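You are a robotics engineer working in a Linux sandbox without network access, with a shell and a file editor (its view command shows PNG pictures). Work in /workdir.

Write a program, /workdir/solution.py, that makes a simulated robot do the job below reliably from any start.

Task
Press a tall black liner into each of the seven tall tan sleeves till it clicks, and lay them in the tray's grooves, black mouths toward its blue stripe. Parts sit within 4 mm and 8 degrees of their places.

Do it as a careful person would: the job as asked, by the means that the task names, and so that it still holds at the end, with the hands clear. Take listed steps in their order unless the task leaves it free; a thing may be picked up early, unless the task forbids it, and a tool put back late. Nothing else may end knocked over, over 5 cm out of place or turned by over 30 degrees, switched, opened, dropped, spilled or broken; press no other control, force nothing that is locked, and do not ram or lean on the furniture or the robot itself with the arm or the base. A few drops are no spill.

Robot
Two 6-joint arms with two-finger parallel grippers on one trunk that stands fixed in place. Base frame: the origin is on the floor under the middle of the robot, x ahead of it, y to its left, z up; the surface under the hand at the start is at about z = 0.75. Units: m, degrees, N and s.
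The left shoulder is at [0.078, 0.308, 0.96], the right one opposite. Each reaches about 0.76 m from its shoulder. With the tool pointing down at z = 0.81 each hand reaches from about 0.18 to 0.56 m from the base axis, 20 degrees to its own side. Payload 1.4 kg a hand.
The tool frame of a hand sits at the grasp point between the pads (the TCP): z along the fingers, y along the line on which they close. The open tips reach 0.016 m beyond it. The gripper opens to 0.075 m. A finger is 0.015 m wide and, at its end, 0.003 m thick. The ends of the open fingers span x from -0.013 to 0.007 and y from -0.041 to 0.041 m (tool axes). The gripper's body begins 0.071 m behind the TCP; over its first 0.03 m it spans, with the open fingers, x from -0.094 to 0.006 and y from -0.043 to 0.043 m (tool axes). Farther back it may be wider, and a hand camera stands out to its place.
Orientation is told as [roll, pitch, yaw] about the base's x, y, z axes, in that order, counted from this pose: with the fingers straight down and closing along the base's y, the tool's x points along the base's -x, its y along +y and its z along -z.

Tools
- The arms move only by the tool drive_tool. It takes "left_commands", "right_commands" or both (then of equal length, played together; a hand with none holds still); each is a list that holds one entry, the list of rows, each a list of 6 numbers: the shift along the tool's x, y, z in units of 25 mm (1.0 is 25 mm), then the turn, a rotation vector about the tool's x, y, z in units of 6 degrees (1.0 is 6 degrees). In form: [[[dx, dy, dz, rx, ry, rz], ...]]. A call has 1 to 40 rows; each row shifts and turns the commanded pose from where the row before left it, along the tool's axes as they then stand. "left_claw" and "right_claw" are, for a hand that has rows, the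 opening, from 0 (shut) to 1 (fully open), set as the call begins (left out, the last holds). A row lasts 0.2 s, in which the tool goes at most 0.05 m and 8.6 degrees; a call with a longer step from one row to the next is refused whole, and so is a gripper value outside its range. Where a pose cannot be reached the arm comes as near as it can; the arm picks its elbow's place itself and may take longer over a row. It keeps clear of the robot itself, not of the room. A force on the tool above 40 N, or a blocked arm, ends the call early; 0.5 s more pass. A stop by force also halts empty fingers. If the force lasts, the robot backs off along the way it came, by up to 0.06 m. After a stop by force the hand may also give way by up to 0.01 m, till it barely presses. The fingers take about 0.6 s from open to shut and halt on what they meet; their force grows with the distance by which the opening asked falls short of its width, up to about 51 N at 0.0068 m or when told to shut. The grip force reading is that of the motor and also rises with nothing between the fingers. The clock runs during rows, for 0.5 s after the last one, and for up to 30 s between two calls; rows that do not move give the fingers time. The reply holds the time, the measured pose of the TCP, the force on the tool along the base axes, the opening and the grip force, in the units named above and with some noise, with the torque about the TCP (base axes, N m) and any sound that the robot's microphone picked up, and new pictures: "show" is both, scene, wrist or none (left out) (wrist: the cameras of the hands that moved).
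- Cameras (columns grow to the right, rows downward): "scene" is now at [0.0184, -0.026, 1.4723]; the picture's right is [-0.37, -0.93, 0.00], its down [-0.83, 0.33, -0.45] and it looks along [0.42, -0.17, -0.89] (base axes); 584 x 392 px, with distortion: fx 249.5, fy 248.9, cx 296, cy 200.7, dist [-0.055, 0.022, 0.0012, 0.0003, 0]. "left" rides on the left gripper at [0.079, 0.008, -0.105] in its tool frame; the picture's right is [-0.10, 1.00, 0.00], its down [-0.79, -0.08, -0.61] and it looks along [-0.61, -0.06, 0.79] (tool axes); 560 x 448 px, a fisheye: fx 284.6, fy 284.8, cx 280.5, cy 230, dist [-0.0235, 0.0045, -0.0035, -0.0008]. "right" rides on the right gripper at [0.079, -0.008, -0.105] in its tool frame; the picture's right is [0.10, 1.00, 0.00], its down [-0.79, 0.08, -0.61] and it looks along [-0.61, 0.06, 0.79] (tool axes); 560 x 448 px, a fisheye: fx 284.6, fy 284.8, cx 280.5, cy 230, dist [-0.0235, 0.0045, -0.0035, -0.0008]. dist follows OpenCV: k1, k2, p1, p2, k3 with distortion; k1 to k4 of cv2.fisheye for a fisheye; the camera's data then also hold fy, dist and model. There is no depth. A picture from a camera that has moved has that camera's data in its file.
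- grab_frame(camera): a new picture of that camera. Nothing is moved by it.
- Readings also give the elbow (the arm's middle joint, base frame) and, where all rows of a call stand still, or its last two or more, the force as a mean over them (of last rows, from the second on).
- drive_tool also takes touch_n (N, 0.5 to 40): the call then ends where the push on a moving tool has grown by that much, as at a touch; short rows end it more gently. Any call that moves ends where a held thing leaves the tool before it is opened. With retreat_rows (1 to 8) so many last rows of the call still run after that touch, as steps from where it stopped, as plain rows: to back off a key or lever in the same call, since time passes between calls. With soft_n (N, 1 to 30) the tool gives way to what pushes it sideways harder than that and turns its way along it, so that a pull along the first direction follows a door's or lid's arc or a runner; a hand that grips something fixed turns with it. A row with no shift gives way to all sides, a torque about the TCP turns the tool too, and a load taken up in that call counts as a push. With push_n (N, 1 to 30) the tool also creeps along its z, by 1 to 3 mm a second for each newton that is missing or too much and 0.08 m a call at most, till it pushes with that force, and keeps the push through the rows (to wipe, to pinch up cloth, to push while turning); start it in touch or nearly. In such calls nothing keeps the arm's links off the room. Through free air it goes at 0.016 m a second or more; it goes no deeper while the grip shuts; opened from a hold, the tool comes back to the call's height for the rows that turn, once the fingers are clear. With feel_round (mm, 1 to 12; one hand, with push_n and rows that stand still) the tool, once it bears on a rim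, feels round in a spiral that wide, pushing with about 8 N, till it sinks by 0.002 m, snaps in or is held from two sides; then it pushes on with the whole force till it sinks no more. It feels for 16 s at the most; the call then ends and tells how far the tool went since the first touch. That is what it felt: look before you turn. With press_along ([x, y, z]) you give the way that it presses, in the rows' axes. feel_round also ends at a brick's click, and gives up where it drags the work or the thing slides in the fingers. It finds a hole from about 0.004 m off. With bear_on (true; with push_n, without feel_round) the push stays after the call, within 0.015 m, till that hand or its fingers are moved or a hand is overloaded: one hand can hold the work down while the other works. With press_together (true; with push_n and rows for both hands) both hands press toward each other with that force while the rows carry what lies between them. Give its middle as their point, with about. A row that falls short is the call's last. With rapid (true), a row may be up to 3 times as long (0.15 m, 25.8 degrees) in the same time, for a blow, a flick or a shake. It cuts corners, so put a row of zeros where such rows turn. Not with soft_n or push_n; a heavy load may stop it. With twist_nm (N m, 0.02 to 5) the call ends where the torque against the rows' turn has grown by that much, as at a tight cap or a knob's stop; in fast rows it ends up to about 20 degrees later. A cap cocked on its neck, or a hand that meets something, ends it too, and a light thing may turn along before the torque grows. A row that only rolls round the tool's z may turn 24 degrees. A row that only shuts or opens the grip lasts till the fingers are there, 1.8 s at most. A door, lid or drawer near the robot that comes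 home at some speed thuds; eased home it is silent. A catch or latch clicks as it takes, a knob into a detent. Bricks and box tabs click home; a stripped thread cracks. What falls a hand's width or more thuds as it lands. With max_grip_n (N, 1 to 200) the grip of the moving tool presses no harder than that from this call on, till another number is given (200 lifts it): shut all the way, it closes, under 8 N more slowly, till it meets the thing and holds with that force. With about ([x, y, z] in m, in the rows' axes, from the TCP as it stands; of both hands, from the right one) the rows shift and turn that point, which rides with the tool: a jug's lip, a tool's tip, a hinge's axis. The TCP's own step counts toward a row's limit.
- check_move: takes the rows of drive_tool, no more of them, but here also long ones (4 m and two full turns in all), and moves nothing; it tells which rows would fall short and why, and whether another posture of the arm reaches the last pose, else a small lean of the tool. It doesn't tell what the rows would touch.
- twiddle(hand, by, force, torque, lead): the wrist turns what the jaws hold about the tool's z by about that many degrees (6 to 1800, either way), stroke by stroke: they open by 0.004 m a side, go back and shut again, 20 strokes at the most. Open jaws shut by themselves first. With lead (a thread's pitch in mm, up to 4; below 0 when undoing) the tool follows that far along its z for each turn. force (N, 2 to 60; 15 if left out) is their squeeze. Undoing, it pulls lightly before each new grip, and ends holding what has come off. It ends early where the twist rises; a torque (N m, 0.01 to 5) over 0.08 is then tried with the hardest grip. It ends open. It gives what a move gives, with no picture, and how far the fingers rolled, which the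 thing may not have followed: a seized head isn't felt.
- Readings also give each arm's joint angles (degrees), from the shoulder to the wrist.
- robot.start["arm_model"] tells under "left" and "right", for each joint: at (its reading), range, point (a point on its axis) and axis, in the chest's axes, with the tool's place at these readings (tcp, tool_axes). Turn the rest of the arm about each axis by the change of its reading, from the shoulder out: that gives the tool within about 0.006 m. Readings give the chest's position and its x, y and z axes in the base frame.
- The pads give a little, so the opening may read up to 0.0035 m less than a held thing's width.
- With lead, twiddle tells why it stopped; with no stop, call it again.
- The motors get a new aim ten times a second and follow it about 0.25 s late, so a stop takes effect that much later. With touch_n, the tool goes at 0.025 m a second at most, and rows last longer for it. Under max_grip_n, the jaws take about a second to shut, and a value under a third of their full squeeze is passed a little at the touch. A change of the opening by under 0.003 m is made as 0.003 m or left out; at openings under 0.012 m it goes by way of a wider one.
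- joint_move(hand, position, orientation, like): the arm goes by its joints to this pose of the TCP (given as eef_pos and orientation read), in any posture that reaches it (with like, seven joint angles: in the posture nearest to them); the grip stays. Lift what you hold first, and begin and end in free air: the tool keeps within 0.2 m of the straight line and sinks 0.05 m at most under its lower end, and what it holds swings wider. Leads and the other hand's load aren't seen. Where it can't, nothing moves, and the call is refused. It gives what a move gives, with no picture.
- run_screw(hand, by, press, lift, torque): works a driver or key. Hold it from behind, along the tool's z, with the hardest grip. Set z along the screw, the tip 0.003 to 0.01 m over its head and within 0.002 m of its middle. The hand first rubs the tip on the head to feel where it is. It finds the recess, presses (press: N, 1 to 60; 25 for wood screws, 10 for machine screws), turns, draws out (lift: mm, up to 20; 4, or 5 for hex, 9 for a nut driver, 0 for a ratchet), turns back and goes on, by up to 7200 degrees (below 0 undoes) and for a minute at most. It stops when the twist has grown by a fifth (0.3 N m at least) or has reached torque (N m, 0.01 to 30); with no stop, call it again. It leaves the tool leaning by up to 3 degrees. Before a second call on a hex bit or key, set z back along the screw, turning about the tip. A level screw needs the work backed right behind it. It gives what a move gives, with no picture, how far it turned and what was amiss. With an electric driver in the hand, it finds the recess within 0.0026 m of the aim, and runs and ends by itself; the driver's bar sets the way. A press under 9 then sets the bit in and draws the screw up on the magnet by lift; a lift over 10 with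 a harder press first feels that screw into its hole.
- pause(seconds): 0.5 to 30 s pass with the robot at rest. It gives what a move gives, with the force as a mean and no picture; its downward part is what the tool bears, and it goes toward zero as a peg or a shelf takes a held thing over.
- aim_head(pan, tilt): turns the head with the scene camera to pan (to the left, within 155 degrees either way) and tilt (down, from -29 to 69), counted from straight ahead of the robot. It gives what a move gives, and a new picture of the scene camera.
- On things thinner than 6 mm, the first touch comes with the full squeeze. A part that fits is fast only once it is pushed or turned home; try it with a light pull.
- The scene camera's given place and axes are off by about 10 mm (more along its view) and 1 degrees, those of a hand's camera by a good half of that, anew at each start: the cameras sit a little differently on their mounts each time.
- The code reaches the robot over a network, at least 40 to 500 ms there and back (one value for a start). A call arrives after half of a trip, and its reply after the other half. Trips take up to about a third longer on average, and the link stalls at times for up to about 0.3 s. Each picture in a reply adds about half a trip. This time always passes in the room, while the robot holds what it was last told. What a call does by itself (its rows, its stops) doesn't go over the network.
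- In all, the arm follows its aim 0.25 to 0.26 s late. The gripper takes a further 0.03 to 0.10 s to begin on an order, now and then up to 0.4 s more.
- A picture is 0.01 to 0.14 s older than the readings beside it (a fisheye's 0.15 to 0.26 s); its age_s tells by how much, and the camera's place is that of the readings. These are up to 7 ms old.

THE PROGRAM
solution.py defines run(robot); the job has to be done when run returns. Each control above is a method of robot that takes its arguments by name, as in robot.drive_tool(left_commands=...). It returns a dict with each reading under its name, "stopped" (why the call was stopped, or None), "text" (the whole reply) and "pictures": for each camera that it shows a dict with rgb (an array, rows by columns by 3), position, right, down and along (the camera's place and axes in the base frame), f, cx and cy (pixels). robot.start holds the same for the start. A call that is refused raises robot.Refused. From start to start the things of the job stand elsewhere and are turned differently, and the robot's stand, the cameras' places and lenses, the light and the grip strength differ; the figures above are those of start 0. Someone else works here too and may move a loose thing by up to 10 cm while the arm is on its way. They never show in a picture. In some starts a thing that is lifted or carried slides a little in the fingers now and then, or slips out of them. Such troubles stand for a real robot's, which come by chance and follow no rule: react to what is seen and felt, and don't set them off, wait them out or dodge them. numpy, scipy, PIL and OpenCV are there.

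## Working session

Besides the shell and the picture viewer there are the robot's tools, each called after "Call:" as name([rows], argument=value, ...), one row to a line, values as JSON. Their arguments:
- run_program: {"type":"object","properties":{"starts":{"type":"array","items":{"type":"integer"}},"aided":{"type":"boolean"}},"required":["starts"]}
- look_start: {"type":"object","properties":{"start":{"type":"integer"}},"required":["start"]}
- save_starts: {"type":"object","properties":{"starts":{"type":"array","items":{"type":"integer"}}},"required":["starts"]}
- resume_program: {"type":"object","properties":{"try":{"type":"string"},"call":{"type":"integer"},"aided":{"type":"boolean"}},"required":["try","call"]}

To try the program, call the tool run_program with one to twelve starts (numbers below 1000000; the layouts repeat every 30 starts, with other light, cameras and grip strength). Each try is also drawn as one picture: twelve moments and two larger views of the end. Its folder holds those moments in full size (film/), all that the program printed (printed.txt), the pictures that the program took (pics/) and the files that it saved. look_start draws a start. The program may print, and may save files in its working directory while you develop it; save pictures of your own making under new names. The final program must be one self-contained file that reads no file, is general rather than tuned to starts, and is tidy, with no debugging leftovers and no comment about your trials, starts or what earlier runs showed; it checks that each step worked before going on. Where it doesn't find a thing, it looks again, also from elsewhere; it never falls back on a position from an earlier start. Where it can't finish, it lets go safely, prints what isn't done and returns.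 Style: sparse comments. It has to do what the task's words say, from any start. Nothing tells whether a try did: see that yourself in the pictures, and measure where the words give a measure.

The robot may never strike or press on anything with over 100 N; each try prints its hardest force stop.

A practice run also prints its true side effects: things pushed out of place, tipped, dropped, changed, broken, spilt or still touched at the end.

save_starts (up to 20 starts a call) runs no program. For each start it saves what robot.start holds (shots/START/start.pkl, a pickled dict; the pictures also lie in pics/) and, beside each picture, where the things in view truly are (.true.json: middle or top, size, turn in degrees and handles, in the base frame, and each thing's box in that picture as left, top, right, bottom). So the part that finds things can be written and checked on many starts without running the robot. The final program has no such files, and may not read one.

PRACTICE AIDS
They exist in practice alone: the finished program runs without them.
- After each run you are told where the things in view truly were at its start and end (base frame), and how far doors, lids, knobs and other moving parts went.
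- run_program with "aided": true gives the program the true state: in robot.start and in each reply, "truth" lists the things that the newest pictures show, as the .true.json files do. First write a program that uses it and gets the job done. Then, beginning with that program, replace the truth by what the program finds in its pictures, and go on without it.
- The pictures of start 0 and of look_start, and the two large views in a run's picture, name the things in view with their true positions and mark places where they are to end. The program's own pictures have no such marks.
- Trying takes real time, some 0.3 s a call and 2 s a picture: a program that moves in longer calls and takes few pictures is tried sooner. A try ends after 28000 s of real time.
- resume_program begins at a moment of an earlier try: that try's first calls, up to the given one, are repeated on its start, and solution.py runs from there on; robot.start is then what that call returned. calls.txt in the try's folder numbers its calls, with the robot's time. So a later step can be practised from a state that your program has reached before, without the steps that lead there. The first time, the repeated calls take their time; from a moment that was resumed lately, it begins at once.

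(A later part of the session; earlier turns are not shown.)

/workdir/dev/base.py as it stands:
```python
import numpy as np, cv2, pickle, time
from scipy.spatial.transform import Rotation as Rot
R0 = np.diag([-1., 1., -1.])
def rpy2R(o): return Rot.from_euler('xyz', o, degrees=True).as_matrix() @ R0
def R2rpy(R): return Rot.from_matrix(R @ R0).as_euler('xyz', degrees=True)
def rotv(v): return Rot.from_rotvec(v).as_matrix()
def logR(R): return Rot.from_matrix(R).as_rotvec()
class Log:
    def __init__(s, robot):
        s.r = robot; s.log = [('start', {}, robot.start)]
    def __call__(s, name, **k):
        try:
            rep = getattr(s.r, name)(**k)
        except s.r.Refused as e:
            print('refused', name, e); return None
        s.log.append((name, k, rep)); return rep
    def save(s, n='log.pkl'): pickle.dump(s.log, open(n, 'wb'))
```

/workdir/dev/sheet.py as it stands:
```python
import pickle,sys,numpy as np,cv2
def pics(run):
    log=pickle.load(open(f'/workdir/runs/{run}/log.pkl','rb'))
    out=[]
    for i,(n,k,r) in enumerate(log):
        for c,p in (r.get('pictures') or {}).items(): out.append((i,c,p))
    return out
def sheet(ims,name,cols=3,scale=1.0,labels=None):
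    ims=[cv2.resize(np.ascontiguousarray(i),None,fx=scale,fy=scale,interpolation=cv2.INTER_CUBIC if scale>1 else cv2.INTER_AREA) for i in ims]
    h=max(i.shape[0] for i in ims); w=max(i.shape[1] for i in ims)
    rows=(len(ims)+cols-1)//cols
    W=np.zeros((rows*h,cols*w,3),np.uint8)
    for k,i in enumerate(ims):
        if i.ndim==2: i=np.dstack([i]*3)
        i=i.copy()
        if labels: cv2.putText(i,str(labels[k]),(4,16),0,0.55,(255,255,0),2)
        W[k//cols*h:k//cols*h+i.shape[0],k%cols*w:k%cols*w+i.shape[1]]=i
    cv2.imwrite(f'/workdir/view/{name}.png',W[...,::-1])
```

Call:
run_program(starts=[0,30], aided=true)

```text
start 0: the program ran to its end; ended at 320 s after 375 calls; force stops 0; side effects: none; picture: runs/005_start0/film.png
truly, at the start (base frame, m): striped grooved tray middle [0.238, -0.129, 0.756], turned -91.0 degrees; tall tan sleeve middle [0.503, 0.184, 0.783], turned -89.0 degrees; tall tan sleeve middle [0.507, 0.13, 0.783], turned -89.0 degrees; tall tan sleeve middle [0.503, 0.076, 0.783], turned -89.0 degrees; tall tan sleeve middle [0.507, 0.022, 0.783], turned -89.0 degrees; tall tan sleeve middle [0.429, 0.022, 0.783], turned -89.0 degrees; tall tan sleeve middle [0.431, 0.165, 0.766], turned -80.0 degrees; tall tan sleeve middle [0.432, 0.101, 0.766], turned -95.0 degrees; tall black liner middle [0.491, -0.065, 0.76], turned -79.0 degrees; tall black liner middle [0.34, -0.117, 0.761], turned -140.0 degrees; tall black liner middle [0.523, -0.35, 0.76], turned -53.0 degrees; tall black liner middle [0.59, -0.346, 0.761], turned -127.0 degrees; tall black liner middle [0.333, -0.219, 0.761], turned -95.0 degrees; tall black liner middle [0.522, -0.139, 0.761], turned -167.0 degrees; tall black liner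 middle [0.395, -0.449, 0.761], turned -4.0 degrees; liner rack middle [0.44, -0.275, 0.758], turned -90.0 degrees
truly, at the end (base frame, m): striped grooved tray middle [0.238, -0.129, 0.756], turned -91.0 degrees; tall tan sleeve middle [0.503, 0.184, 0.783], turned -89.0 degrees; tall tan sleeve middle [0.507, 0.13, 0.783], turned -89.0 degrees; tall tan sleeve middle [0.503, 0.076, 0.783], turned -89.0 degrees; tall tan sleeve middle [0.507, 0.022, 0.783], turned -89.0 degrees; tall tan sleeve middle [0.429, 0.022, 0.783], turned -89.0 degrees; tall tan sleeve middle [0.431, 0.165, 0.766], turned -80.0 degrees; tall tan sleeve middle [0.432, 0.101, 0.766], turned -95.0 degrees; tall black liner middle [0.491, -0.065, 0.76], turned -79.0 degrees; tall black liner middle [0.34, -0.117, 0.761], turned -140.0 degrees; tall black liner middle [0.523, -0.35, 0.76], turned -53.0 degrees; tall black liner middle [0.59, -0.346, 0.761], turned -127.0 degrees; tall black liner middle [0.333, -0.219, 0.761], turned -95.0 degrees; tall black liner middle [0.522, -0.139, 0.761], turned -167.0 degrees; tall black liner middle [0.395, -0.449, 0.761], turned -4.0 degrees; black hose plug middle [0.338, -0.524, 0.756], turned -178.0 degrees
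t found no way there; nothing moved
refused joint_move it found no way there; nothing moved
refused joint_move it found no way there; nothing moved
refused joint_move it found no way there; nothing moved
refused joint_move it found no way there; nothing moved
refused joint_move it found no way there; nothing moved
refused joint_move it found no way there; nothing moved
refused joint_move it found no way there; nothing moved
refused joint_move it found no way there; nothing moved
refused joint_move it found no way there; nothing moved
refused joint_move it found no way there; nothing moved
refused joint_move it found no way there; nothing moved
refused joint_move it found no way there; nothing moved
refused joint_move it found no way there; nothing moved
refused joint_move it found no way there; nothing moved
refused joint_move it found no way there; nothing moved
refused joint_move it found no way there; nothing moved
refused joint_move it found no way there; nothing moved
refused joint_move it found no way there; nothing moved
refused joint_move it found no way there; nothing moved
refused joint_move it found no way there; nothing moved
refused joint_move it found no way there; nothing moved
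refused joint_move it found no way there; nothing moved
refused joint_move it found no way there; nothing moved
refused joint_move it found no way there; nothing moved
refused joint_move it found no way there; nothing moved
refused joint_move it found no way there; nothing moved
refused joint_move it found no way there; nothing moved
refused joint_move it found no way there; nothing moved
refused joint_move it found no way there; nothing moved
refused joint_move it found no way there; nothing moved
refused joint_move it found no way there; nothing moved
refused joint_move it found no way there; nothing moved
refused joint_move it found no way there; nothing moved
refused joint_move it found no way there; nothing moved
refused joint_move it found no way there; nothing moved
refused joint_move it found no way there; nothing moved
refused joint_move it found no way there; nothing moved
refused joint_move it found no way there; nothing moved
refused joint_move it found no way there; nothing moved
refused joint_move it found no way there; nothing moved
refused joint_move it found no way there; nothing moved
refused joint_move it found no way there; nothing moved
refused joint_move it found no way there; nothing moved
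refused joint_move it found no way there; nothing moved

start 30: the program ran to its end; ended at 240 s after 375 calls; force stops 0; side effects: none; picture: runs/005_start30/film.png
truly, at the start (base frame, m): striped grooved tray middle [0.238, -0.129, 0.756], turned -91.0 degrees; tall tan sleeve middle [0.503, 0.184, 0.783], turned -89.0 degrees; tall tan sleeve middle [0.507, 0.13, 0.783], turned -89.0 degrees; tall tan sleeve middle [0.503, 0.076, 0.783], turned -89.0 degrees; tall tan sleeve middle [0.507, 0.022, 0.783], turned -89.0 degrees; tall tan sleeve middle [0.429, 0.022, 0.783], turned -89.0 degrees; tall tan sleeve middle [0.431, 0.165, 0.766], turned -80.0 degrees; tall tan sleeve middle [0.432, 0.101, 0.766], turned -95.0 degrees; tall black liner middle [0.491, -0.065, 0.76], turned -79.0 degrees; tall black liner middle [0.34, -0.117, 0.761], turned -140.0 degrees; tall black liner middle [0.523, -0.35, 0.76], turned -53.0 degrees; tall black liner middle [0.59, -0.346, 0.761], turned -127.0 degrees; tall black liner middle [0.333, -0.219, 0.761], turned -95.0 degrees; tall black liner middle [0.522, -0.139, 0.761], turned -167.0 degrees; tall black liner middle [0.395, -0.449, 0.761], turned -4.0 degrees; liner rack middle [0.44, -0.275, 0.758], turned -90.0 degrees
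truly, at the end (base frame, m): striped grooved tray middle [0.238, -0.129, 0.756], turned -91.0 degrees; tall tan sleeve middle [0.503, 0.184, 0.783], turned -89.0 degrees; tall tan sleeve middle [0.507, 0.13, 0.783], turned -89.0 degrees; tall tan sleeve middle [0.503, 0.076, 0.783], turned -89.0 degrees; tall tan sleeve middle [0.507, 0.022, 0.783], turned -89.0 degrees; tall tan sleeve middle [0.429, 0.022, 0.783], turned -89.0 degrees; tall tan sleeve middle [0.431, 0.165, 0.766], turned -80.0 degrees; tall tan sleeve middle [0.432, 0.101, 0.766], turned -95.0 degrees; tall black liner middle [0.491, -0.065, 0.76], turned -79.0 degrees; tall black liner middle [0.34, -0.117, 0.761], turned -140.0 degrees; tall black liner middle [0.523, -0.35, 0.76], turned -53.0 degrees; tall black liner middle [0.59, -0.346, 0.761], turned -127.0 degrees; tall black liner middle [0.333, -0.219, 0.761], turned -95.0 degrees; tall black liner middle [0.522, -0.139, 0.761], turned -167.0 degrees; tall black liner middle [0.395, -0.449, 0.761], turned -4.0 degrees; black hose plug middle [0.338, -0.524, 0.756], turned -178.0 degrees
t found no way there; nothing moved
refused joint_move it found no way there; nothing moved
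refused joint_move it found no way there; nothing moved
refused joint_move it found no way there; nothing moved
refused joint_move it found no way there; nothing moved
refused joint_move it found no way there; nothing moved
refused joint_move it found no way there; nothing moved
refused joint_move it found no way there; nothing moved
refused joint_move it found no way there; nothing moved
refused joint_move it found no way there; nothing moved
refused joint_move it found no way there; nothing moved
refused joint_move it found no way there; nothing moved
refused joint_move it found no way there; nothing moved
refused joint_move it found no way there; nothing moved
refused joint_move it found no way there; nothing moved
refused joint_move it found no way there; nothing moved
refused joint_move it found no way there; nothing moved
refused joint_move it found no way there; nothing moved
refused joint_move it found no way there; nothing moved
refused joint_move it found no way there; nothing moved
refused joint_move it found no way there; nothing moved
refused joint_move it found no way there; nothing moved
refused joint_move it found no way there; nothing moved
refused joint_move it found no way there; nothing moved
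refused joint_move it found no way there; nothing moved
refused joint_move it found no way there; nothing moved
refused joint_move it found no way there; nothing moved
refused joint_move it found no way there; nothing moved
refused joint_move it found no way there; nothing moved
refused joint_move it found no way there; nothing moved
refused joint_move it found no way there; nothing moved
refused joint_move it found no way there; nothing moved
refused joint_move it found no way there; nothing moved
refused joint_move it found no way there; nothing moved
refused joint_move it found no way there; nothing moved
refused joint_move it found no way there; nothing moved
refused joint_move it found no way there; nothing moved
refused joint_move it found no way there; nothing moved
refused joint_move it found no way there; nothing moved
refused joint_move it found no way there; nothing moved
refused joint_move it found no way there; nothing moved
refused joint_move it found no way there; nothing moved
refused joint_move it found no way there; nothing moved
refused joint_move it found no way there; nothing moved
refused joint_move it found no way there; nothing moved
```

```bash
cd /workdir/dev && cat > kin.py <<'E'
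from base import *
IDX=[0,1,3,4,5,6]
class Kin:
    def __init__(s,start,h):
        m=start['arm_model'][h]
        A=np.array(start['chest axes']).T; c=np.array(start['chest position'])
        s.at=np.radians(np.array(m['at'])[IDX]); s.range=np.radians(np.array(m['range'])[IDX])
        s.pt=np.array(m['point'])[IDX]@A.T+c
        ax=np.array(m['axis'])[IDX]@A.T; s.ax=ax/np.linalg.norm(ax,axis=1)[:,None]
        s.tcp=A@m['tcp']+c; U,_,V=np.linalg.svd(A@np.array(m['tool_axes']).T); s.R=U@V
    def fk(s,q,full=False):
        R=np.eye(3); t=np.zeros(3); P=[];W=[];F=[]
        for j in range(6):
            P.append(R@s.pt[j]+t); W.append(R@s.ax[j])
            Rj=rotv(s.ax[j]*(q[j]-s.at[j]))
            t=t+R@(s.pt[j]-Rj@s.pt[j]); R=R@Rj; F.append((R,t))
        if full: return R@s.tcp+t,R@s.R,np.array(P),np.array(W),F
        return R@s.tcp+t,R@s.R
def shots(run):
    log=pickle.load(open(f'/workdir/runs/{run}/log.pkl','rb'))
    out=[]; last=log[0][2]
    for i,(n,k,r) in enumerate(log):
        if 'left_eef_pos' in r: last=r
        for c,p in (r.get('pictures') or {}).items():
            if c!='scene': out.append((i,c,p,last))
    return log[0][2],out
if __name__=='__main__':
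    st,S=shots('005_start0')
    for h in ['right','left']:
        K=Kin(st,h); E=[];C=[]
        for i,c,p,r in S:
            if c!=h: continue
            q=np.radians(np.array(r[h+'_joint angles'])[IDX]); P,R=K.fk(q)
            Rr=rpy2R(r[h+'_orientation'])
            E.append(np.r_[(P-r[h+'_eef_pos'])*1e3,np.degrees(logR(R@Rr.T))])
            C.append(np.r_[Rr.T@(p['position']-np.array(r[h+'_eef_pos']))*1e3,np.degrees(logR(Rr.T@np.array([p['right'],p['down'],p['along']]).T))])
        print(h,np.mean(E,0).round(2),np.std(E,0).round(2),np.mean(C,0).round(2),np.std(C,0).round(2))
        np.set_printoptions(suppress=True,precision=4)
        q=np.radians([0,0,90,0,90,0]); P,R,PP,W,F=K.fk(q,True); print(P,R,PP,W,sep='\n')
    st=pickle.load(open('../shots/5/start.pkl','rb'))
    for h in ['right','left']:
        p=st['pictures'][h];r=st;Rr=rpy2R(r[h+'_orientation'])
        print(np.r_[Rr.T@(p['position']-np.array(r[h+'_eef_pos']))*1e3,np.degrees(logR(Rr.T@np.array([p['right'],p['down'],p['along']]).T))])
E
python3 kin.py
```

```text
right [ 0.04 -0.07 -0.06  0.01 -0.   -0.01] [0.21 0.23 0.28 0.05 0.06 0.05] [  79.37   -7.76 -105.28  -30.59  -27.67   81.08] [0.28 0.35 0.18 0.1  0.09 0.04]
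[ 0.5654 -0.3002  1.24  ]
[[-0.0001  0.0002  1.    ]
 [ 0.0001  1.     -0.0002]
 [-1.      0.0001 -0.0001]]
[[ 0.06   -0.3     0.9191]
 [ 0.08   -0.3     0.96  ]
 [ 0.08   -0.3     1.224 ]
 [ 0.325  -0.3001  1.284 ]
 [ 0.3991 -0.3001  1.3235]
 [ 0.4343 -0.3001  1.284 ]]
[[ 0.      0.      1.    ]
 [ 0.0002  1.      0.    ]
 [ 0.0002  1.      0.    ]
 [ 0.0002  1.     -0.    ]
 [-0.0001  0.     -1.    ]
 [ 1.     -0.0002 -0.0001]]
left [ 0.05 -0.04 -0.09  0.02  0.01 -0.02] [0.28 0.23 0.27 0.05 0.05 0.06] [  79.79    7.4  -104.53  -28.48  -31.27   91.75] [0.45 0.71 0.29 0.08 0.07 0.04]
[0.5655 0.2999 1.24  ]
[[-0.0001  0.0002  1.    ]
 [-0.      1.     -0.0002]
 [-1.     -0.     -0.0001]]
[[0.0602 0.3    0.9191]
 [0.0801 0.3    0.96  ]
 [0.0801 0.2999 1.224 ]
 [0.3252 0.3    1.284 ]
 [0.3992 0.2999 1.3236]
 [0.4345 0.2999 1.2841]]
[[ 0.      0.     -1.    ]
 [ 0.0002  1.      0.    ]
 [ 0.0002  1.      0.    ]
 [ 0.0002  1.      0.    ]
 [ 0.0001 -0.      1.    ]
 [-1.      0.0002  0.0001]]
[  79.2317   -8.3092 -105.4834  -30.6143  -27.6343   81.1012]
[  79.1011    6.4331 -104.2586  -28.4875  -31.3644   91.721 ]
```

```bash
cd /workdir/dev && cat > cam.py <<'E'
from kin import *
from scipy.ndimage import map_coordinates
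from scipy.optimize import least_squares
class Cam:
    def __init__(s,p):
        s.rgb=p['rgb']; s.f=np.array([p['f'],p['fy']]); s.c=np.array([p['cx'],p['cy']]); s.k=np.array(p['dist'])
        U,_,V=np.linalg.svd(np.array([p['right'],p['down'],p['along']]).T); s.R=U@V; s.p=np.array(p['position'],float)
    def px(s,q):
        r=np.hypot(q[...,0],q[...,1])+1e-12; t=np.arctan2(r,q[...,2]); t2=t*t
        td=t*(1+t2*(s.k[0]+t2*(s.k[1]+t2*(s.k[2]+t2*s.k[3]))))
        return s.c+s.f*q[...,:2]*(td/r)[...,None]
    def proj(s,P,R=None,p=None):
        return s.px((np.asarray(P)-(s.p if p is None else p))@(s.R if R is None else R))
    def ray(s,uv):
        m=(np.asarray(uv,float)-s.c)/s.f; td=np.hypot(m[...,0],m[...,1])+1e-12; t=td.copy()
        for _ in range(8):
            t2=t*t; t=td/(1+t2*(s.k[0]+t2*(s.k[1]+t2*(s.k[2]+t2*s.k[3]))))
        return np.concatenate([m*(np.sin(t)/td)[...,None],np.cos(t)[...,None]],-1)
    def onz(s,uv,z):
        d=s.ray(uv)@s.R.T; return s.p+d*((z-s.p[2])/d[...,2])[...,None]
def samp(im,uv):
    sh=uv.shape[:-1]; u=uv.reshape(-1,2).astype(np.float32); n=len(u); pad=(-n)%1000
    u=np.vstack([u,np.zeros((pad,2),np.float32)]).reshape(-1,1000,2)
    o=cv2.remap(im,u[...,0],u[...,1],cv2.INTER_LINEAR); o=o.reshape((-1,)+im.shape[2:])[:n]
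    return o.reshape(sh+im.shape[2:])
def rect(cx,cy,hx,hy,z,step=.006):
    P=[];N=[]
    for sx in (-1,1):
        for y in np.linspace(-hy+.002,hy-.002,max(2,int(2*hy/step))): P.append([cx+sx*hx,cy+y,z]);N.append([sx,0,0])
        for x in np.linspace(-hx+.002,hx-.002,max(2,int(2*hx/step))): P.append([cx+x,cy+sx*hy,z]);N.append([0,sx,0])
    return np.array(P),np.array(N,float)
def place(P,N,x,y,yaw):
    R=rotv([0,0,np.radians(yaw)]); return P@R.T+[x,y,0],N@R.T
def fingermask(S):
    m=np.max([p['rgb'].max(2) for p in S],0)
    a=np.array([cv2.GaussianBlur(p['rgb'].max(2),(0,0),1) for p in S]); m=np.percentile(a,80,axis=0)
    return cv2.erode((m>85).astype(np.uint8),np.ones((7,7),np.uint8)).astype(np.float32)
def edges(C,im,mask,P,N,rad,thr=8):
    u=C.proj(P); T=np.cross([0,0,1],N); t=C.proj(P+T*1e-3)-u; t/=np.linalg.norm(t,axis=1)[:,None]
    n=np.c_[t[:,1],-t[:,0]]; n*=np.sign(np.sum(n*(C.proj(P+N*1e-3)-u),1))[:,None]
    o=np.arange(-rad-1,rad+1.01,.5); g=u[:,None]+n[:,None]*o[None,:,None]
    pr=(samp(im,g)+samp(im,g+t[:,None])+samp(im,g-t[:,None]))/3; ok=samp(mask,g).min(1)>.9
    d=pr[:,:-2]-pr[:,2:]; k=np.clip(d.argmax(1),1,d.shape[1]-2); i=np.arange(len(k))
    a,b,c=d[i,k-1],d[i,k],d[i,k+1]; off=o[k+1]+.5*np.clip(.5*(a-c)/(a-2*b+c-1e-9),-1,1)
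    ok&=(b>thr)&(b>=a)&(b>=c)
    return ok,u+n*off[:,None],n
def fitpose(C,mask,P,N,coarse=True):
    im=cv2.GaussianBlur(C.rgb[...,0].astype(np.float32),(0,0),.7)
    if coarse:
        b=cv2.GaussianBlur(im,(0,0),2); R0_=C.R.copy(); best=None; cen=np.zeros(3)
        for span,st in ((9,1.5),(1.5,.5)):
            g=np.arange(-span,span+.01,st); V=np.stack(np.meshgrid(g,g,g),-1).reshape(-1,3)+cen
            Rs=R0_@Rot.from_rotvec(np.radians(V)).as_matrix()
            piv=C.p+R0_[:,2]*.13; ps=piv-Rs[:,:,2]*.13
            ui=C.px(np.einsum('kni,kij->knj',(P-N*.004)[None,::2]-ps[:,None],Rs)); uo=C.px(np.einsum('kni,kij->knj',(P+N*.004)[None,::2]-ps[:,None],Rs))
            sc=(np.clip(samp(b,ui)-samp(b,uo),-40,60)*samp(mask,ui)*samp(mask,uo)).sum(1); k=sc.argmax(); cen=V[k]
        C.R=Rs[k]; C.p=ps[k]
    for rad in (7,5,3,2,2):
        ok,m,n=edges(C,im,mask,P,N,rad)
        if ok.sum()<30: return None
        f=lambda x:np.sum((C.proj(P[ok],C.R@rotv(x[:3]),C.p+x[3:])-m[ok])*n[ok],1)
        r=least_squares(f,np.zeros(6),loss='cauchy',f_scale=max(.3,rad/5))
        C.R=C.R@rotv(r.x[:3]); C.p=C.p+r.x[3:]
    return ok,m,n,r.fun
def ortho(C,x,y,yaw,z,hx,hy,res):
    X,Y=np.meshgrid(np.arange(-hx,hx+res/2,res),np.arange(-hy,hy+res/2,res)); P=np.stack([X,Y,0*X+z],-1)@rotv([0,0,np.radians(yaw)]).T+[x,y,0]
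    return samp(C.rgb.astype(np.float32),C.proj(P))
E
cat > a1.py <<'E'
from cam import *
from sheet import sheet
st,S=shots('005_start0')
a=place(*rect(0,0,.165,.05,.762),.238,-.129,-91); b=place(*rect(0,0,.104,.052,.766),.44,-.275,-90)
P=np.vstack([a[0],b[0]]);N=np.vstack([a[1],b[1]])
O=[[],[],[],[]]
for h in ['right','left']:
    SS=[s for s in S if s[1]==h]; mask=fingermask([s[2] for s in SS])
    for i,c,p,r in SS:
        C=Cam(p); R,pp=C.R.copy(),C.p.copy(); o=fitpose(C,mask,P,N)
        if o is None: continue
        if i<60:print(h,i,o[0].sum(),np.median(abs(o[3])).round(2),((C.p-pp)*1e3).round(1),np.degrees(logR(C.R@R.T)).round(1))
        if o[0].sum()>170 and np.median(abs(o[3]))<.3:
            C.rgb=np.dstack([C.rgb,mask*255])
            O[0].append(ortho(C,.238,-.129,-91,.762,.175,.06,.00025)); O[1].append(ortho(C,.44,-.275,-90,.766,.175,.06,.00025)); O[2].append(ortho(C,.44,-.08,-90,.77,.175,.06,.00025))
print(len(O[0]))
out=[]
for o in O[:3]:
    o=np.array(o); o[o[...,3]<250]=np.nan; out.append(np.nan_to_num(np.nanmean(o[...,:3],0)).astype(np.uint8))
sheet(out,'a',cols=1); np.save('/tmp/ortho.npy',out)
E
python3 a1.py 2>&1 | grep -v Warn
```

```text
right 0 229 0.08 [-0.9 -6.9 10.2] [-0.2  0.2  0.9]
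right 3 182 0.09 [-8.8 -0.5  4.5] [-1.   0.7  0.9]
right 6 156 0.31 [-75.6   1.    7. ] [ -1.1 -11.    0.4]
right 9 223 0.1 [ -1.1 -10.1   6.6] [0.1 0.3 1.1]
right 12 177 0.12 [ 5.7 -4.9  5.3] [0.5 0.4 1.3]
right 15 182 0.16 [-1.1  2.2 11.2] [0.  0.2 0.9]
right 18 171 0.07 [ 4.5 -4.3  9.1] [-1.2  1.   1.1]
right 21 167 0.06 [-4.4 -3.5 10.7] [-0.  0.  1.]
right 24 193 0.07 [-6.4 -3.3  8.8] [ 0.  -0.1  0.9]
right 27 177 0.09 [-5.4  2.1  8.1] [-0.4  0.7  0.9]
right 30 187 0.1 [-2.8  0.8 10.4] [-0.2  0.1  1.1]
right 33 189 0.08 [-4.6  1.8 10.4] [-0.   0.1  1.1]
right 36 143 0.05 [-5.5  3.3 10.3] [0.2 0.5 1. ]
right 39 154 0.06 [-2.9 -0.4 12. ] [ 0.3 -0.2  0.9]
right 42 72 0.05 [ 4.  -3.4  7.1] [-1.1  0.7  1.3]
right 45 219 0.11 [  0.8 -11.    6.5] [ 0.6 -0.1  0.9]
right 48 168 0.11 [-5.9  0.   9.8] [-0.   0.4  1.2]
right 51 210 0.1 [ 4.4 -6.9  7.2] [-0.   0.8  1.2]
right 54 206 0.08 [ 3.5 -3.8  8.7] [0.4 0.6 0.6]
right 57 173 0.1 [-5.4  1.4  7. ] [-0.9  0.7  1.2]
left 0 39 0.02 [-15.7  -9.3  -4.8] [ 0.2 -4.2  5.7]
51
```

View /workdir/view/a.png

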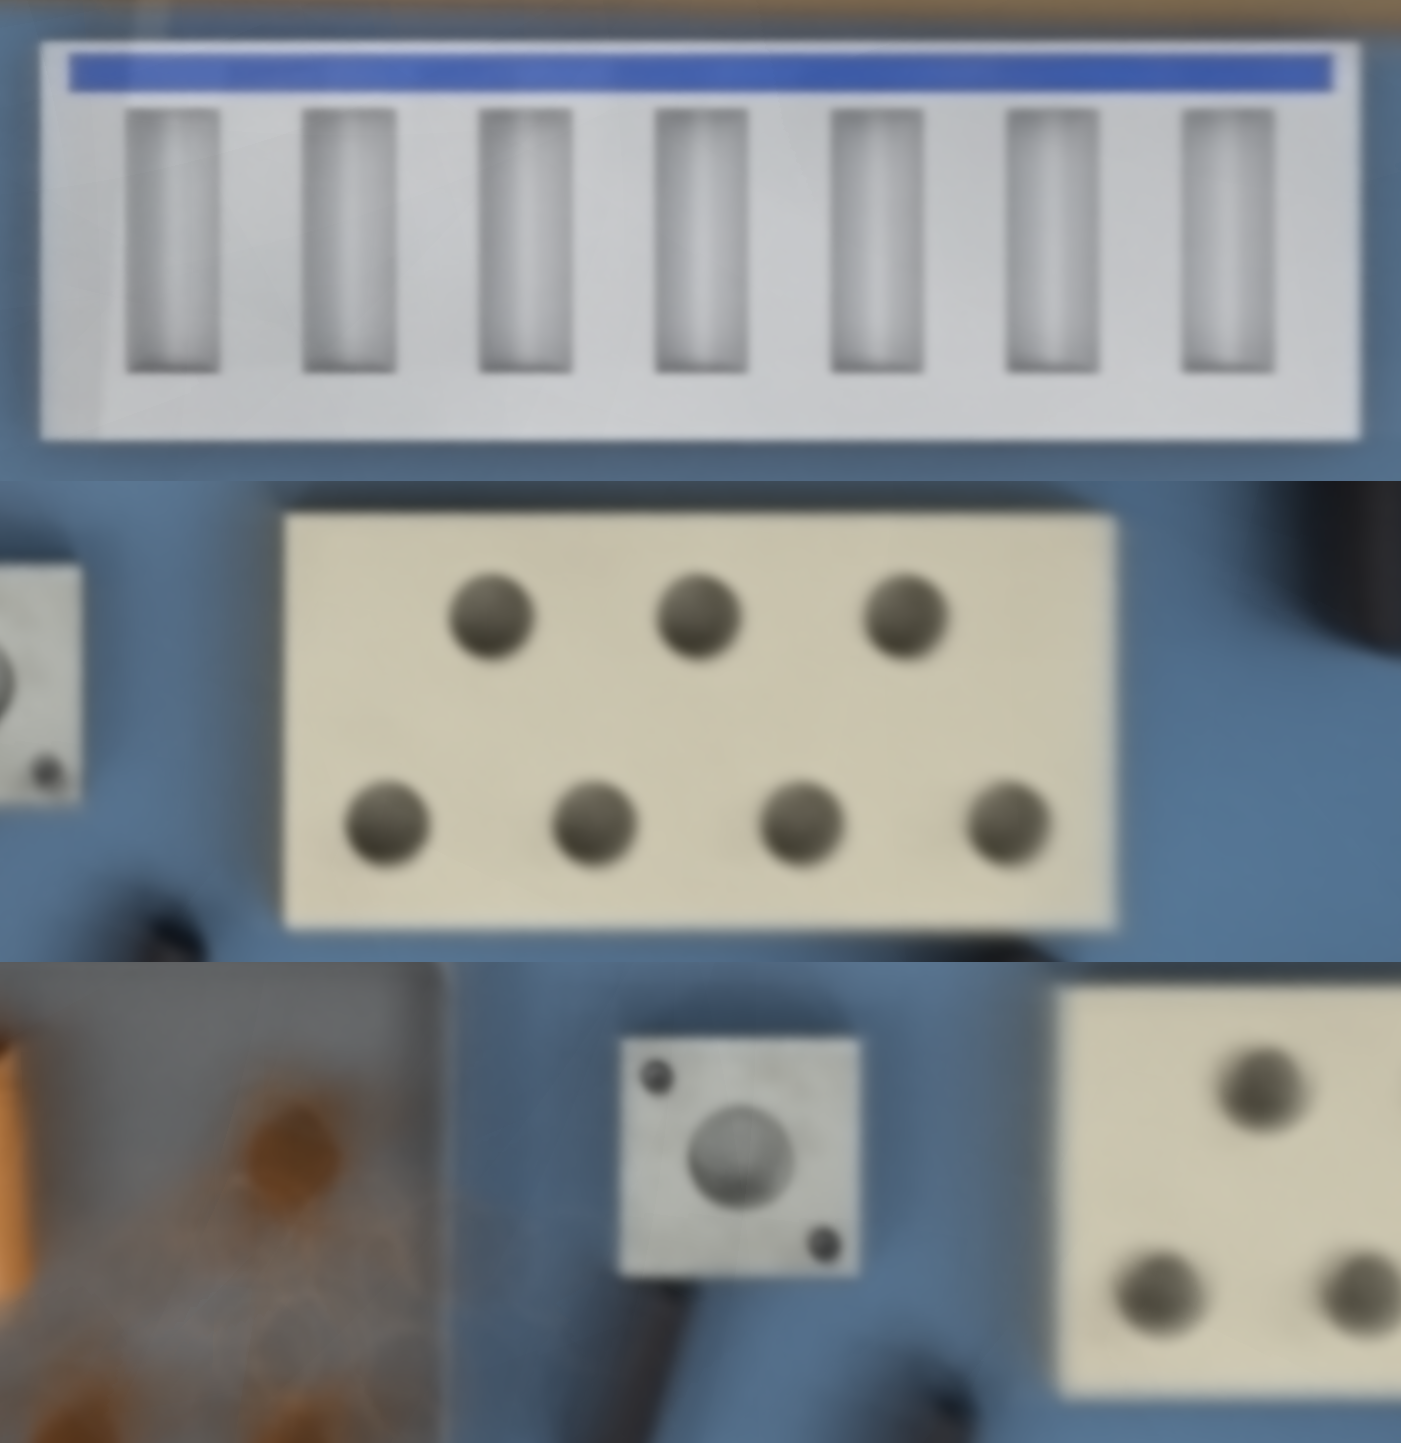

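```bash
cd /workdir/dev && cat > a2.py <<'E'
from cam import *
import sys
def circ(x,y,r,z,n=10,sg=-1):
    a=np.arange(n)*2*np.pi/n; D=np.c_[np.cos(a),np.sin(a),0*a]; return D*r+[x,y,z],D*sg
def cat(L): return np.vstack([l[0] for l in L]),np.vstack([l[1] for l in L])
s_=rect(0,-.042,.158,.005,.762); TRAY=cat([rect(0,0,.165,.05,.762),(s_[0],-s_[1])])
RACK=cat([rect(0,0,.104,.052,.766)]+[circ(x,.026,.0107,.766) for x in (-.078,-.026,.026,.078)]+[circ(x,-.026,.0107,.766) for x in (-.052,0,.052)])
NEST=rect(0,0,.03,.03,.77)
def poses(run,tr,rk,ne):
    st,S=shots(run); out={}
    P,N=cat([place(*TRAY,*tr),place(*RACK,*rk),place(*NEST,*ne)])
    for h in ['right','left']:
        SS=[s for s in S if s[1]==h]; mask=fingermask([s[2] for s in SS]); out[h]=[]
        for i,c,p,r in SS:
            C=Cam(p); R,pp=C.R.copy(),C.p.copy(); o=fitpose(C,mask,P,N)
            if o is None or o[0].sum()<200 or np.median(abs(o[3]))>.25: continue
            out[h].append(dict(i=i,q=np.radians(np.array(r[h+'_joint angles'])[IDX]),R=C.R,p=C.p,Rg=R,pg=pp,tp=np.array(r[h+'_eef_pos']),tR=rpy2R(r[h+'_orientation']),n=o[0].sum(),F=r[h+'_ft_force'],M=r[h+'_moment']))
        print(run,h,len(out[h]))
    return st,out
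if __name__=='__main__':
    D={r:poses(r,(.238,-.129,-91),(.44,-.275,-90),(.429,-.09,-90)) for r in ['005_start0','005_start30']}
    pickle.dump(D,open('/tmp/poses.pkl','wb'))
E
python3 a2.py; cat > a3.py <<'E'
from cam import *
np.set_printoptions(suppress=True,precision=2,linewidth=160)
D=pickle.load(open('/tmp/poses.pkl','rb'))
def grav(K,q):
    p,R,P,W,F=K.fk(q,True); g=np.array([0,0,-1.])
    c=[(P[1]+P[2])/2,(P[2]+P[3])/2,P[3],P[4],p+R@[-.04,0,-.09]]; m=[1.47,.98,.47,.4,.7]; T=np.zeros(6)
    for j in range(1,6):
        T[j]=sum(np.cross(c[k]-P[j],m[k]*9.81*g)@W[j] for k in range(j-1,5))
    return T
for run,(st,o) in D.items():
  for h in o:
    K=Kin(st,h); d=o[h]; Rc=d[0]['tR'].T@d[0]['Rg']; pc=d[0]['tR'].T@(d[0]['pg']-d[0]['tp'])
    G=np.array([grav(K,s['q']) for s in d])
    def res(x,mode):
        E=[]
        for s,g in zip(d,G):
            dq=x[6:12].copy()
            if mode>=1: dq+=x[12:18]*g*.01
            if mode>=2: dq+=x[18:24]*np.tanh(g/.05)
            p,R=K.fk(s['q']+dq)
            E.append(np.r_[(p+R@(pc+x[:3])-s['p'])*1e3,np.degrees(logR(R@Rc@rotv(x[3:6])@s['R'].T))*3])
        return np.r_[np.ravel(E),x*3]
    for mode in (0,1,2):
        r=least_squares(res,np.zeros(24),args=(mode,),loss='soft_l1'); e=r.fun[:-24].reshape(-1,6)/[1,1,1,3,3,3]
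        print(run,h,mode,'rms',np.sqrt((e**2).mean(0)),'cam',r.x[:3]*1e3,np.degrees(r.x[3:6]),'off',np.degrees(r.x[6:12]),'flex',r.x[12:18] if mode else '',np.degrees(r.x[18:]) if mode>1 else '')
E
python3 a3.py
```

```text
005_start0 right 44
005_start0 left 43
005_start30 right 45
005_start30 left 44
005_start0 right 0 rms [1.25 1.26 1.09 0.37 0.33 0.13] cam [ 3.69 -4.28 -8.47] [-0.51  0.47 -0.56] off [-0.51  0.07 -0.09  0.45 -0.66 -0.76] flex  
005_start0 right 1 rms [1.12 1.25 0.99 0.34 0.19 0.14] cam [ 3.59 -4.39 -8.76] [-0.53  0.39 -0.6 ] off [-0.49  0.35 -1.06  0.28 -0.65 -0.74] flex [ 0.   -0.06  0.34  0.52 -1.74  0.  ] 
005_start0 right 2 rms [1.09 1.25 0.99 0.35 0.17 0.14] cam [ 3.57 -4.37 -8.81] [-0.55  0.39 -0.6 ] off [-0.49  0.17 -0.32  0.26 -0.64 -0.74] flex [ 0.   -0.06  0.2   0.08 -0.21 -0.  ] [ 0.    0.17 -0.32  0.16 -0.24  0.15]
005_start0 left 0 rms [3.77 4.37 4.08 0.68 0.54 0.35] cam [  8.93 -13.19 -11.51] [-0.35  2.02 -2.46] off [ 1.16 -1.91  3.87 -5.62  0.8   3.3 ] flex  
005_start0 left 1 rms [3.52 4.84 2.49 0.74 0.53 0.32] cam [  9.01 -13.2   -7.63] [-0.35  1.92 -2.44] off [ 0.98 -4.48  5.08 -5.34  0.75  3.23] flex [-0.    0.4  -0.43  1.71  0.06  0.01] 
005_start0 left 2 rms [3.44 4.71 2.62 0.86 0.47 0.32] cam [  9.12 -13.25  -7.49] [-0.36  1.97 -2.46] off [ 0.98 -2.22  2.3  -5.59  0.51  3.28] flex [-0.    0.39 -0.28  0.65 -0.16 -0.  ] [ 0.   -2.22  2.3   0.61  0.29  0.55]
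005_start30 right 0 rms [1.06 1.33 1.21 0.38 0.28 0.14] cam [ 3.04  1.45 -4.06] [-0.23  0.59 -0.38] off [-0.51  0.15 -0.09  0.38 -0.68 -0.65] flex  
005_start30 right 1 rms [0.89 1.3  0.94 0.33 0.16 0.15] cam [ 2.89  1.33 -4.22] [-0.28  0.51 -0.41] off [-0.48  0.46 -1.72  0.27 -0.66 -0.63] flex [-0.   -0.07  0.55  0.34 -1.92 -0.  ] 
005_start30 right 2 rms [0.87 1.31 0.96 0.34 0.14 0.16] cam [ 2.86  1.34 -4.29] [-0.3   0.52 -0.41] off [-0.48  0.23 -0.65  0.24 -0.66 -0.63] flex [ 0.   -0.06  0.41  0.04 -0.25 -0.  ] [-0.    0.23 -0.65  0.13 -0.25 -0.05]
005_start30 left 0 rms [3.66 4.46 4.01 0.69 0.54 0.36] cam [-3.32 -5.71 -7.29] [-0.14  2.26 -2.65] off [ 1.11 -1.97  3.84 -5.48  0.78  3.55] flex  
005_start30 left 1 rms [3.42 4.85 2.36 0.78 0.58 0.33] cam [-3.34 -5.79 -4.6 ] [-0.15  2.19 -2.67] off [ 1.   -4.33  5.5  -5.29  0.75  3.52] flex [ 0.    0.39 -0.55  1.22  0.12  0.  ] 
005_start30 left 2 rms [3.36 4.75 2.46 0.88 0.5  0.33] cam [-3.23 -5.79 -4.11] [-0.15  2.24 -2.67] off [ 0.98 -2.19  2.37 -5.61  0.53  3.55] flex [-0.    0.39 -0.32  0.38 -0.13 -0.  ] [ 0.   -2.19  2.37  0.68  0.28  0.42]
```

```bash
cd /workdir/dev && cat > a4.py <<'E'
from cam import *
import matplotlib; matplotlib.use('Agg'); import matplotlib.pyplot as plt
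np.set_printoptions(suppress=True,precision=1,linewidth=200)
D=pickle.load(open('/tmp/poses.pkl','rb'))
st,o=D['005_start0']; o2=D['005_start30'][1]
for h in ['left']:
  for s in o[h][:24]:
    dR=s['R']@s['Rg'].T; tp=s['p']+dR@(s['tp']-s['pg'])
    print(np.degrees(s['q']),'| base rot',np.degrees(logR(dR)),'tool rot',np.degrees(s['tR'].T@logR(dR)),'| tcp base',(tp-s['tp'])*1e3,'tool',s['tR'].T@(tp-s['tp'])*1e3,'| camtool',s['tR'].T@(s['pg']-s['tp'])*1e3)
E
python3 a4.py 2>&1 || (sed -i '/matplotlib/d' a4.py; python3 a4.py)
```

```text
Traceback (most recent call last):
  File "/workdir/dev/a4.py", line 2, in <module>
    import matplotlib; matplotlib.use('Agg'); import matplotlib.pyplot as plt
    ^^^^^^^^^^^^^^^^^
ModuleNotFoundError: No module named 'matplotlib'
[ 40.3  -2.3 130.4  26.2  66.5 103.3] | base rot [-2.1  0.   4.9] tool rot [ 3.3  0.1 -4.2] | tcp base [-2.2 -8.5 17.5] tool [15.1 -7.9 -9.8] | camtool [  79.7    8.8 -104.6]
[46.7 25.2 92.7 46.4 68.4 66.5] | base rot [-1.5 -0.4  5.5] tool rot [ 2.7 -2.  -4.6] | tcp base [ -6.5 -11.   11.3] tool [ 11.2 -11.9  -4.7] | camtool [  79.8    8.  -104.5]
[ 44.3   3.1 118.3  27.4  81.8 -27.2] | base rot [-3.9 -0.2  4.5] tool rot [-1.7 -3.1 -4.8] | tcp base [-14.9   0.4   5.9] tool [  0.3 -13.2  -9.1] | camtool [  79.4    6.7 -104.5]
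[ 55.4  21.5  84.8  60.7 101.2  51.8] | base rot [-4.  -1.8  5.5] tool rot [ 2.1 -2.3 -6.3] | tcp base [-13.7 -16.4   5.1] tool [ 11.1 -17.3  -7.6] | camtool [  80.3    7.4 -104.8]
[ 39.   32.8  75.4  69.3  70.4 104.4] | base rot [-0.9 -1.7  5.4] tool rot [ 3.6  0.3 -4.4] | tcp base [  1.8 -12.4   8.7] tool [12.8 -6.6 -4.9] | camtool [  79.6    9.  -104.1]
[ 32.9 -10.7 127.3  26.7  87.9  32.1] | base rot [-4.3 -1.3  4.2] tool rot [ 1.7 -3.2 -5. ] | tcp base [-14.3 -11.4  13.4] tool [  6.7 -16.8 -13.6] | camtool [  80.7    7.7 -104.9]
[ 20.9 -14.6 139.2  19.2  67.7 -66.4] | base rot [-3.6 -0.7  3.9] tool rot [-3.3 -1.7 -3.8] | tcp base [-11.7   6.3   7. ] tool [ -0.6  -7.4 -13. ] | camtool [  79.1    6.6 -104.9]
[ 48.2  55.1  40.7  71.3  82.9 104.7] | base rot [-2.3 -1.4  5.5] tool rot [ 3.4  0.1 -5.1] | tcp base [ -1.4 -12.9   9. ] tool [12.8 -7.5 -5.6] | camtool [  80.     8.5 -104.8]
[ 15.2   6.2 101.8  58.2  56.9 -38.6] | base rot [-1.7 -0.8  4.7] tool rot [-2.1 -3.  -3.4] | tcp base [-12.4   3.5   6.6] tool [  5.4 -10.8  -8. ] | camtool [  79.6    6.8 -104.3]
[ 49.1  17.9  84.   67.2  81.2 -25.6] | base rot [-2.7 -1.2  5.6] tool rot [-1.7 -3.2 -5.2] | tcp base [-13.5  -2.3   4.1] tool [  0.2 -13.8  -3.5] | camtool [  79.3    6.6 -104.8]
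[ 38.5   1.3 127.3  14.4  76.3  20.9] | base rot [-3.4 -0.3  4.3] tool rot [ 0.7 -3.4 -4.3] | tcp base [-16.3  -6.6  12.3] tool [  6.1 -17.4 -11. ] | camtool [  80.3    7.4 -104.7]
[54.  24.1 83.5 43.5 71.5 21. ] | base rot [-2.3  0.5  4.9] tool rot [ 0.4 -3.2 -4.4] | tcp base [-15.4  -6.5   7.3] tool [  6.3 -16.9  -2.6] | camtool [  79.7    7.1 -104.5]
[16.1 17.  96.6 49.5 60.3 -5.4] | base rot [-1.6 -0.9  4.8] tool rot [-0.5 -3.6 -3.7] | tcp base [-12.4  -3.3  10.4] tool [  6.3 -12.9  -8.1] | camtool [  79.9    7.3 -104.5]
[ 55.5   2.8 116.6  30.6  88.8  26.4] | base rot [-3.8 -0.2  4.8] tool rot [ 0.9 -3.3 -5.1] | tcp base [-17.9  -9.6   8.3] tool [  7.1 -19.2  -7.8] | camtool [  80.3    7.3 -104.8]
[ 25.1  35.2  75.5  75.4  58.4 -19.4] | base rot [-0.2 -1.5  5.3] tool rot [-1.2 -3.8 -3.8] | tcp base [-9.3  0.4  5.1] tool [ 6.8 -7.9 -1.6] | camtool [  79.9    7.  -104. ]
[ 17.2  33.   83.5  70.1  49.  -51.9] | base rot [-0.  -0.7  4.7] tool rot [-2.6 -2.5 -3.2] | tcp base [-9.3  6.4  2.7] tool [ 8.  -7.7 -3.3] | camtool [  79.6    6.9 -104.2]
[44.4 20.  99.7 38.2 65.7 49.3] | base rot [-1.7  0.   5. ] tool rot [ 1.9 -2.6 -4.2] | tcp base [-10.   -8.1  11.8] tool [ 10.4 -13.   -5.3] | camtool [  80.4    7.7 -104.4]
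[ 65.6  15.6  90.   58.1 114.2  56.6] | base rot [-5.  -1.4  5. ] tool rot [ 1.8 -2.  -6.7] | tcp base [-18.  -17.9   2.6] tool [ 13.  -19.7  -9.8] | camtool [  80.1    7.2 -105.2]
[34.6 38.2 63.3 69.6 76.3 -2.5] | base rot [-1.9 -1.7  5.8] tool rot [-0.5 -3.8 -5.1] | tcp base [-10.9  -4.3   6.2] tool [  5.  -11.3  -4.7] | camtool [  79.8    6.8 -104.4]
[ -3.7  30.5 104.1  61.3  44.5  37.8] | base rot [ 0.8 -1.   4.2] tool rot [ 2.6 -2.7 -2.3] | tcp base [-2.4  0.   9.6] tool [ 7.6 -1.7 -6.1] | camtool [  80.     8.5 -104.1]
[ 69.   47.6  42.1  75.9 104.3 -19.6] | base rot [-4.4 -0.3  5.2] tool rot [-1.  -2.6 -6.2] | tcp base [-17.4  -4.7  -2. ] tool [ -3.8 -17.5  -3. ] | camtool [  79.3    6.6 -105.1]
[ 35.1  31.1  75.1  58.9  58.3 -56.4] | base rot [-1.4 -0.1  4.8] tool rot [-2.9 -1.7 -3.7] | tcp base [-8.4  6.8  3.2] tool [ 3.2 -9.3 -5.4] | camtool [  79.1    6.9 -104. ]
[ 39.1  44.9  54.   75.3  58.3 -22.3] | base rot [-0.6 -0.5  5.3] tool rot [-1.6 -3.  -4. ] | tcp base [-9.8  0.7  3.8] tool [ 4.4 -9.6 -0.9] | camtool [  79.3    7.1 -104.1]
[ 56.6 -27.3 136.1  36.6 104.8 -28.8] | base rot [-5.7 -0.4  4.2] tool rot [-1.8 -3.  -6.2] | tcp base [-18.2  -1.6   4. ] tool [ -2.2 -14.1 -12. ] | camtool [  79.     6.7 -105. ]
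```

```bash
cd /workdir/dev && cat > a5.py <<'E'
from cam import *
np.set_printoptions(suppress=True,precision=2,linewidth=200)
D=pickle.load(open('/tmp/poses.pkl','rb'))
def grav(K,q):
    p,R,P,W,F=K.fk(q,True); g=np.array([0,0,-1.])
    c=[(P[1]+P[2])/2,(P[2]+P[3])/2,P[3],P[4],p+R@[-.04,0,-.09]]; m=[1.47,.98,.47,.4,.7]; T=np.zeros(6)
    for j in range(1,6):
        T[j]=sum(np.cross(c[k]-P[j],m[k]*9.81*g)@W[j] for k in range(j-1,5))
    return T
for run,(st,o) in list(D.items())[:1]:
  for h in o:
    K=Kin(st,h); d=o[h]; Rc=d[0]['tR'].T@d[0]['Rg']; pc=np.array([.0795,.0075 if h=='left' else -.0078,-.105])
    G=np.array([grav(K,s['q']) for s in d]); Q=np.array([s['q'] for s in d]); Qm=np.radians([0,30,90,45,90,0])
    def res(x,mode):
        E=[]
        for s,g in zip(d,G):
            dq=x[6:12].copy(); u=s['q']-Qm
            if 'g' in mode: dq+=x[12:18]*g*.01
            if 's' in mode: dq+=x[18:24]*u
            if 'q' in mode: dq+=x[24:30]*u*u
            p,R=K.fk(s['q']+dq)
            if 'b' in mode: Rb=rotv(x[30:33]); p=Rb@(p-K.pt[0])+K.pt[0]+x[33:36]; R=Rb@R
            E.append(np.r_[(p+R@(pc+x[:3])-s['p'])*1e3,np.degrees(logR(R@Rc@rotv(x[3:6])@s['R'].T))*3])
        return np.r_[np.ravel(E),x*3]
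    for mode in ('s','b','sg','sb','sq','sqg','sqgb'):
        r=least_squares(res,np.zeros(36),args=(mode,),loss='soft_l1'); e=r.fun[:-36].reshape(-1,6)/[1,1,1,3,3,3]; x=r.x
        print(h,mode,'rms',np.sqrt((e**2).mean(0)),'cam',x[:3]*1e3,np.degrees(x[3:6]),'off',np.degrees(x[6:12]),'\n     ',*[(k,v) for k,v in dict(g=x[12:18],s=x[18:24]*100,q=x[24:30]*100,b=np.r_[np.degrees(x[30:33]),x[33:]*1e3]).items() if k in mode])
E
python3 a5.py | sed 's/array//g'
```

```text
right s rms [1.16 1.17 1.   0.34 0.16 0.14] cam [ 3.87 -4.37 -9.49] [-0.51  0.36 -0.61] off [-0.47  0.02  0.05  0.44 -0.65 -0.73] 
      ('s', ([-0.14, -0.55, -0.02, -1.08,  1.47, -0.09]))
right b rms [1.07 1.   0.78 0.15 0.26 0.13] cam [ 3.65 -4.08 -9.49] [-0.58  0.35 -0.41] off [-0.07  0.45  0.74  0.14 -0.8  -0.56] 
      ('b', ([ 0.01, -0.95, -0.07,  3.93, -1.67, -0.13]))
right sg rms [1.09 1.2  0.99 0.34 0.16 0.14] cam [ 3.84 -4.39 -9.41] [-0.51  0.36 -0.6 ] off [-0.46  1.86 -1.04  0.39 -0.64 -0.73] 
      ('g', ([-0.  , -0.35,  0.36,  0.12, -0.  , -0.  ])) ('s', ([-0.13,  2.09, -0.11, -0.81,  1.43, -0.09]))
right sb rms [0.94 1.01 0.75 0.15 0.19 0.12] cam [ 3.62 -4.11 -9.2 ] [-0.63  0.26 -0.45] off [-0.06  0.47  0.43  1.05 -0.85 -0.54] 
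      ('s', ([-0.2 , -0.12, -0.43, -1.91, -0.46, -0.14])) ('b', ([ 0.08, -1.13, -0.06,  4.53, -1.51, -2.2 ]))
right sq rms [1.15 1.17 0.94 0.34 0.15 0.13] cam [ 3.83 -4.29 -9.69] [-0.5   0.34 -0.6 ] off [-0.46 -0.    0.06  0.35 -0.63 -0.71] 
      ('s', ([ 0.04, -0.57, -0.31, -0.3 ,  1.46, -0.01])) ('q', ([-0.29,  0.09,  0.66, -1.19, -0.19, -0.1 ]))
right sqg rms [1.1  1.19 0.95 0.33 0.15 0.13] cam [ 3.82 -4.3  -9.6 ] [-0.5   0.34 -0.59] off [-0.46  1.25 -0.78  0.31 -0.62 -0.71] 
      ('g', ([-0.  , -0.23,  0.28,  0.1 , -0.  ,  0.  ])) ('s', ([ 0.04,  1.16, -0.34, -0.02,  1.43, -0.02])) ('q', ([-0.28, -0.02,  0.57, -1.29, -0.22, -0.1 ]))
right sqgb rms [0.9  0.98 0.73 0.14 0.17 0.12] cam [ 3.57 -4.02 -9.3 ] [-0.62  0.25 -0.45] off [-0.06  1.24  0.47  0.66 -0.8  -0.53] 
      ('g', ([ 0.  , -0.15,  0.07,  0.21,  0.01,  0.  ])) ('s', ([ 0.15,  0.81, -0.74, -0.39, -0.61, -0.07])) ('q', ([-0.49, -0.09,  0.46, -1.93, -0.71, -0.06])) ('b', ([ 0.09, -1.17, -0.06,  4.65, -1.44, -1.26]))
left s rms [3.85 3.09 2.35 0.58 0.49 0.42] cam [  8.2  -11.44  -7.01] [-0.21  1.96 -2.43] off [ 0.09 -2.88  4.25 -4.9   0.9   3.24] 
      ('s', ([ 2.35, -0.44, -3.69, -3.96,  0.62, -0.28]))
left b rms [0.99 0.97 0.83 0.17 0.18 0.14] cam [ 7.6  -8.89 -5.27] [-0.19  1.55 -1.97] off [-0.37  0.35  0.27 -3.81 -0.62  2.58] 
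      ('b', ([  0.65,  -0.68,   0.37, -17.05,   0.69,   2.36]))
left sg rms [3.44 3.09 2.1  0.65 0.49 0.42] cam [  8.16 -11.52  -6.69] [-0.21  1.92 -2.46] off [ 0.09 -9.67  9.93 -5.02  0.86  3.23] 
      ('g', ([ 0.  ,  1.24, -1.81,  0.57, -0.01,  0.01])) ('s', ([ 2.28, -9.09, -3.28, -3.86,  0.32, -0.32]))
left sb rms [0.96 0.93 0.69 0.12 0.15 0.12] cam [ 7.51 -8.87 -5.63] [-0.19  1.53 -1.99] off [-0.32  0.41  0.15 -3.28 -0.75  2.59] 
      ('s', ([-0.32,  0.24, -0.56, -1.04, -0.81, -0.08])) ('b', ([  0.39,  -1.01,   0.32, -16.06,  -0.34,  -0.67]))
left sq rms [3.73 3.14 2.24 0.63 0.48 0.43] cam [  8.19 -11.48  -7.67] [-0.18  1.98 -2.46] off [ 0.01 -2.77  4.32 -5.1   0.95  3.26] 
      ('s', ([ 3.34, -0.84, -3.84, -4.15, -1.59, -0.23])) ('q', ([-1.02, -1.36,  0.32,  0.71, -4.77, -0.09]))
left sqg rms [3.37 3.01 2.19 0.59 0.48 0.43] cam [  8.1  -11.66  -7.82] [-0.18  1.96 -2.47] off [  0.03 -14.29  12.03  -5.26   0.97   3.26] 
      ('g', ([ 0.  ,  2.08, -2.45,  0.59, -0.01,  0.01])) ('s', ([  3.14, -15.09,  -3.42,  -3.7 ,  -1.46,  -0.23])) ('q', ([-0.84,  2.06,  0.48, -0.43, -4.61, -0.1 ]))
left sqgb rms [0.88 0.84 0.68 0.12 0.13 0.12] cam [ 7.53 -8.92 -5.07] [-0.2   1.54 -2.  ] off [-0.23 -0.31  0.02 -3.32 -0.7   2.6 ] 
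      ('g', ([ 0.  ,  0.14,  0.01,  0.29,  0.02, -0.  ])) ('s', ([-1.76, -0.66, -0.41, -0.82, -0.79,  0.05])) ('q', ([ 1.2 , -0.19,  0.16,  0.06, -0.31, -0.18])) ('b', ([  0.38,  -0.98,   0.23, -16.29,  -0.17,  -0.35]))
```

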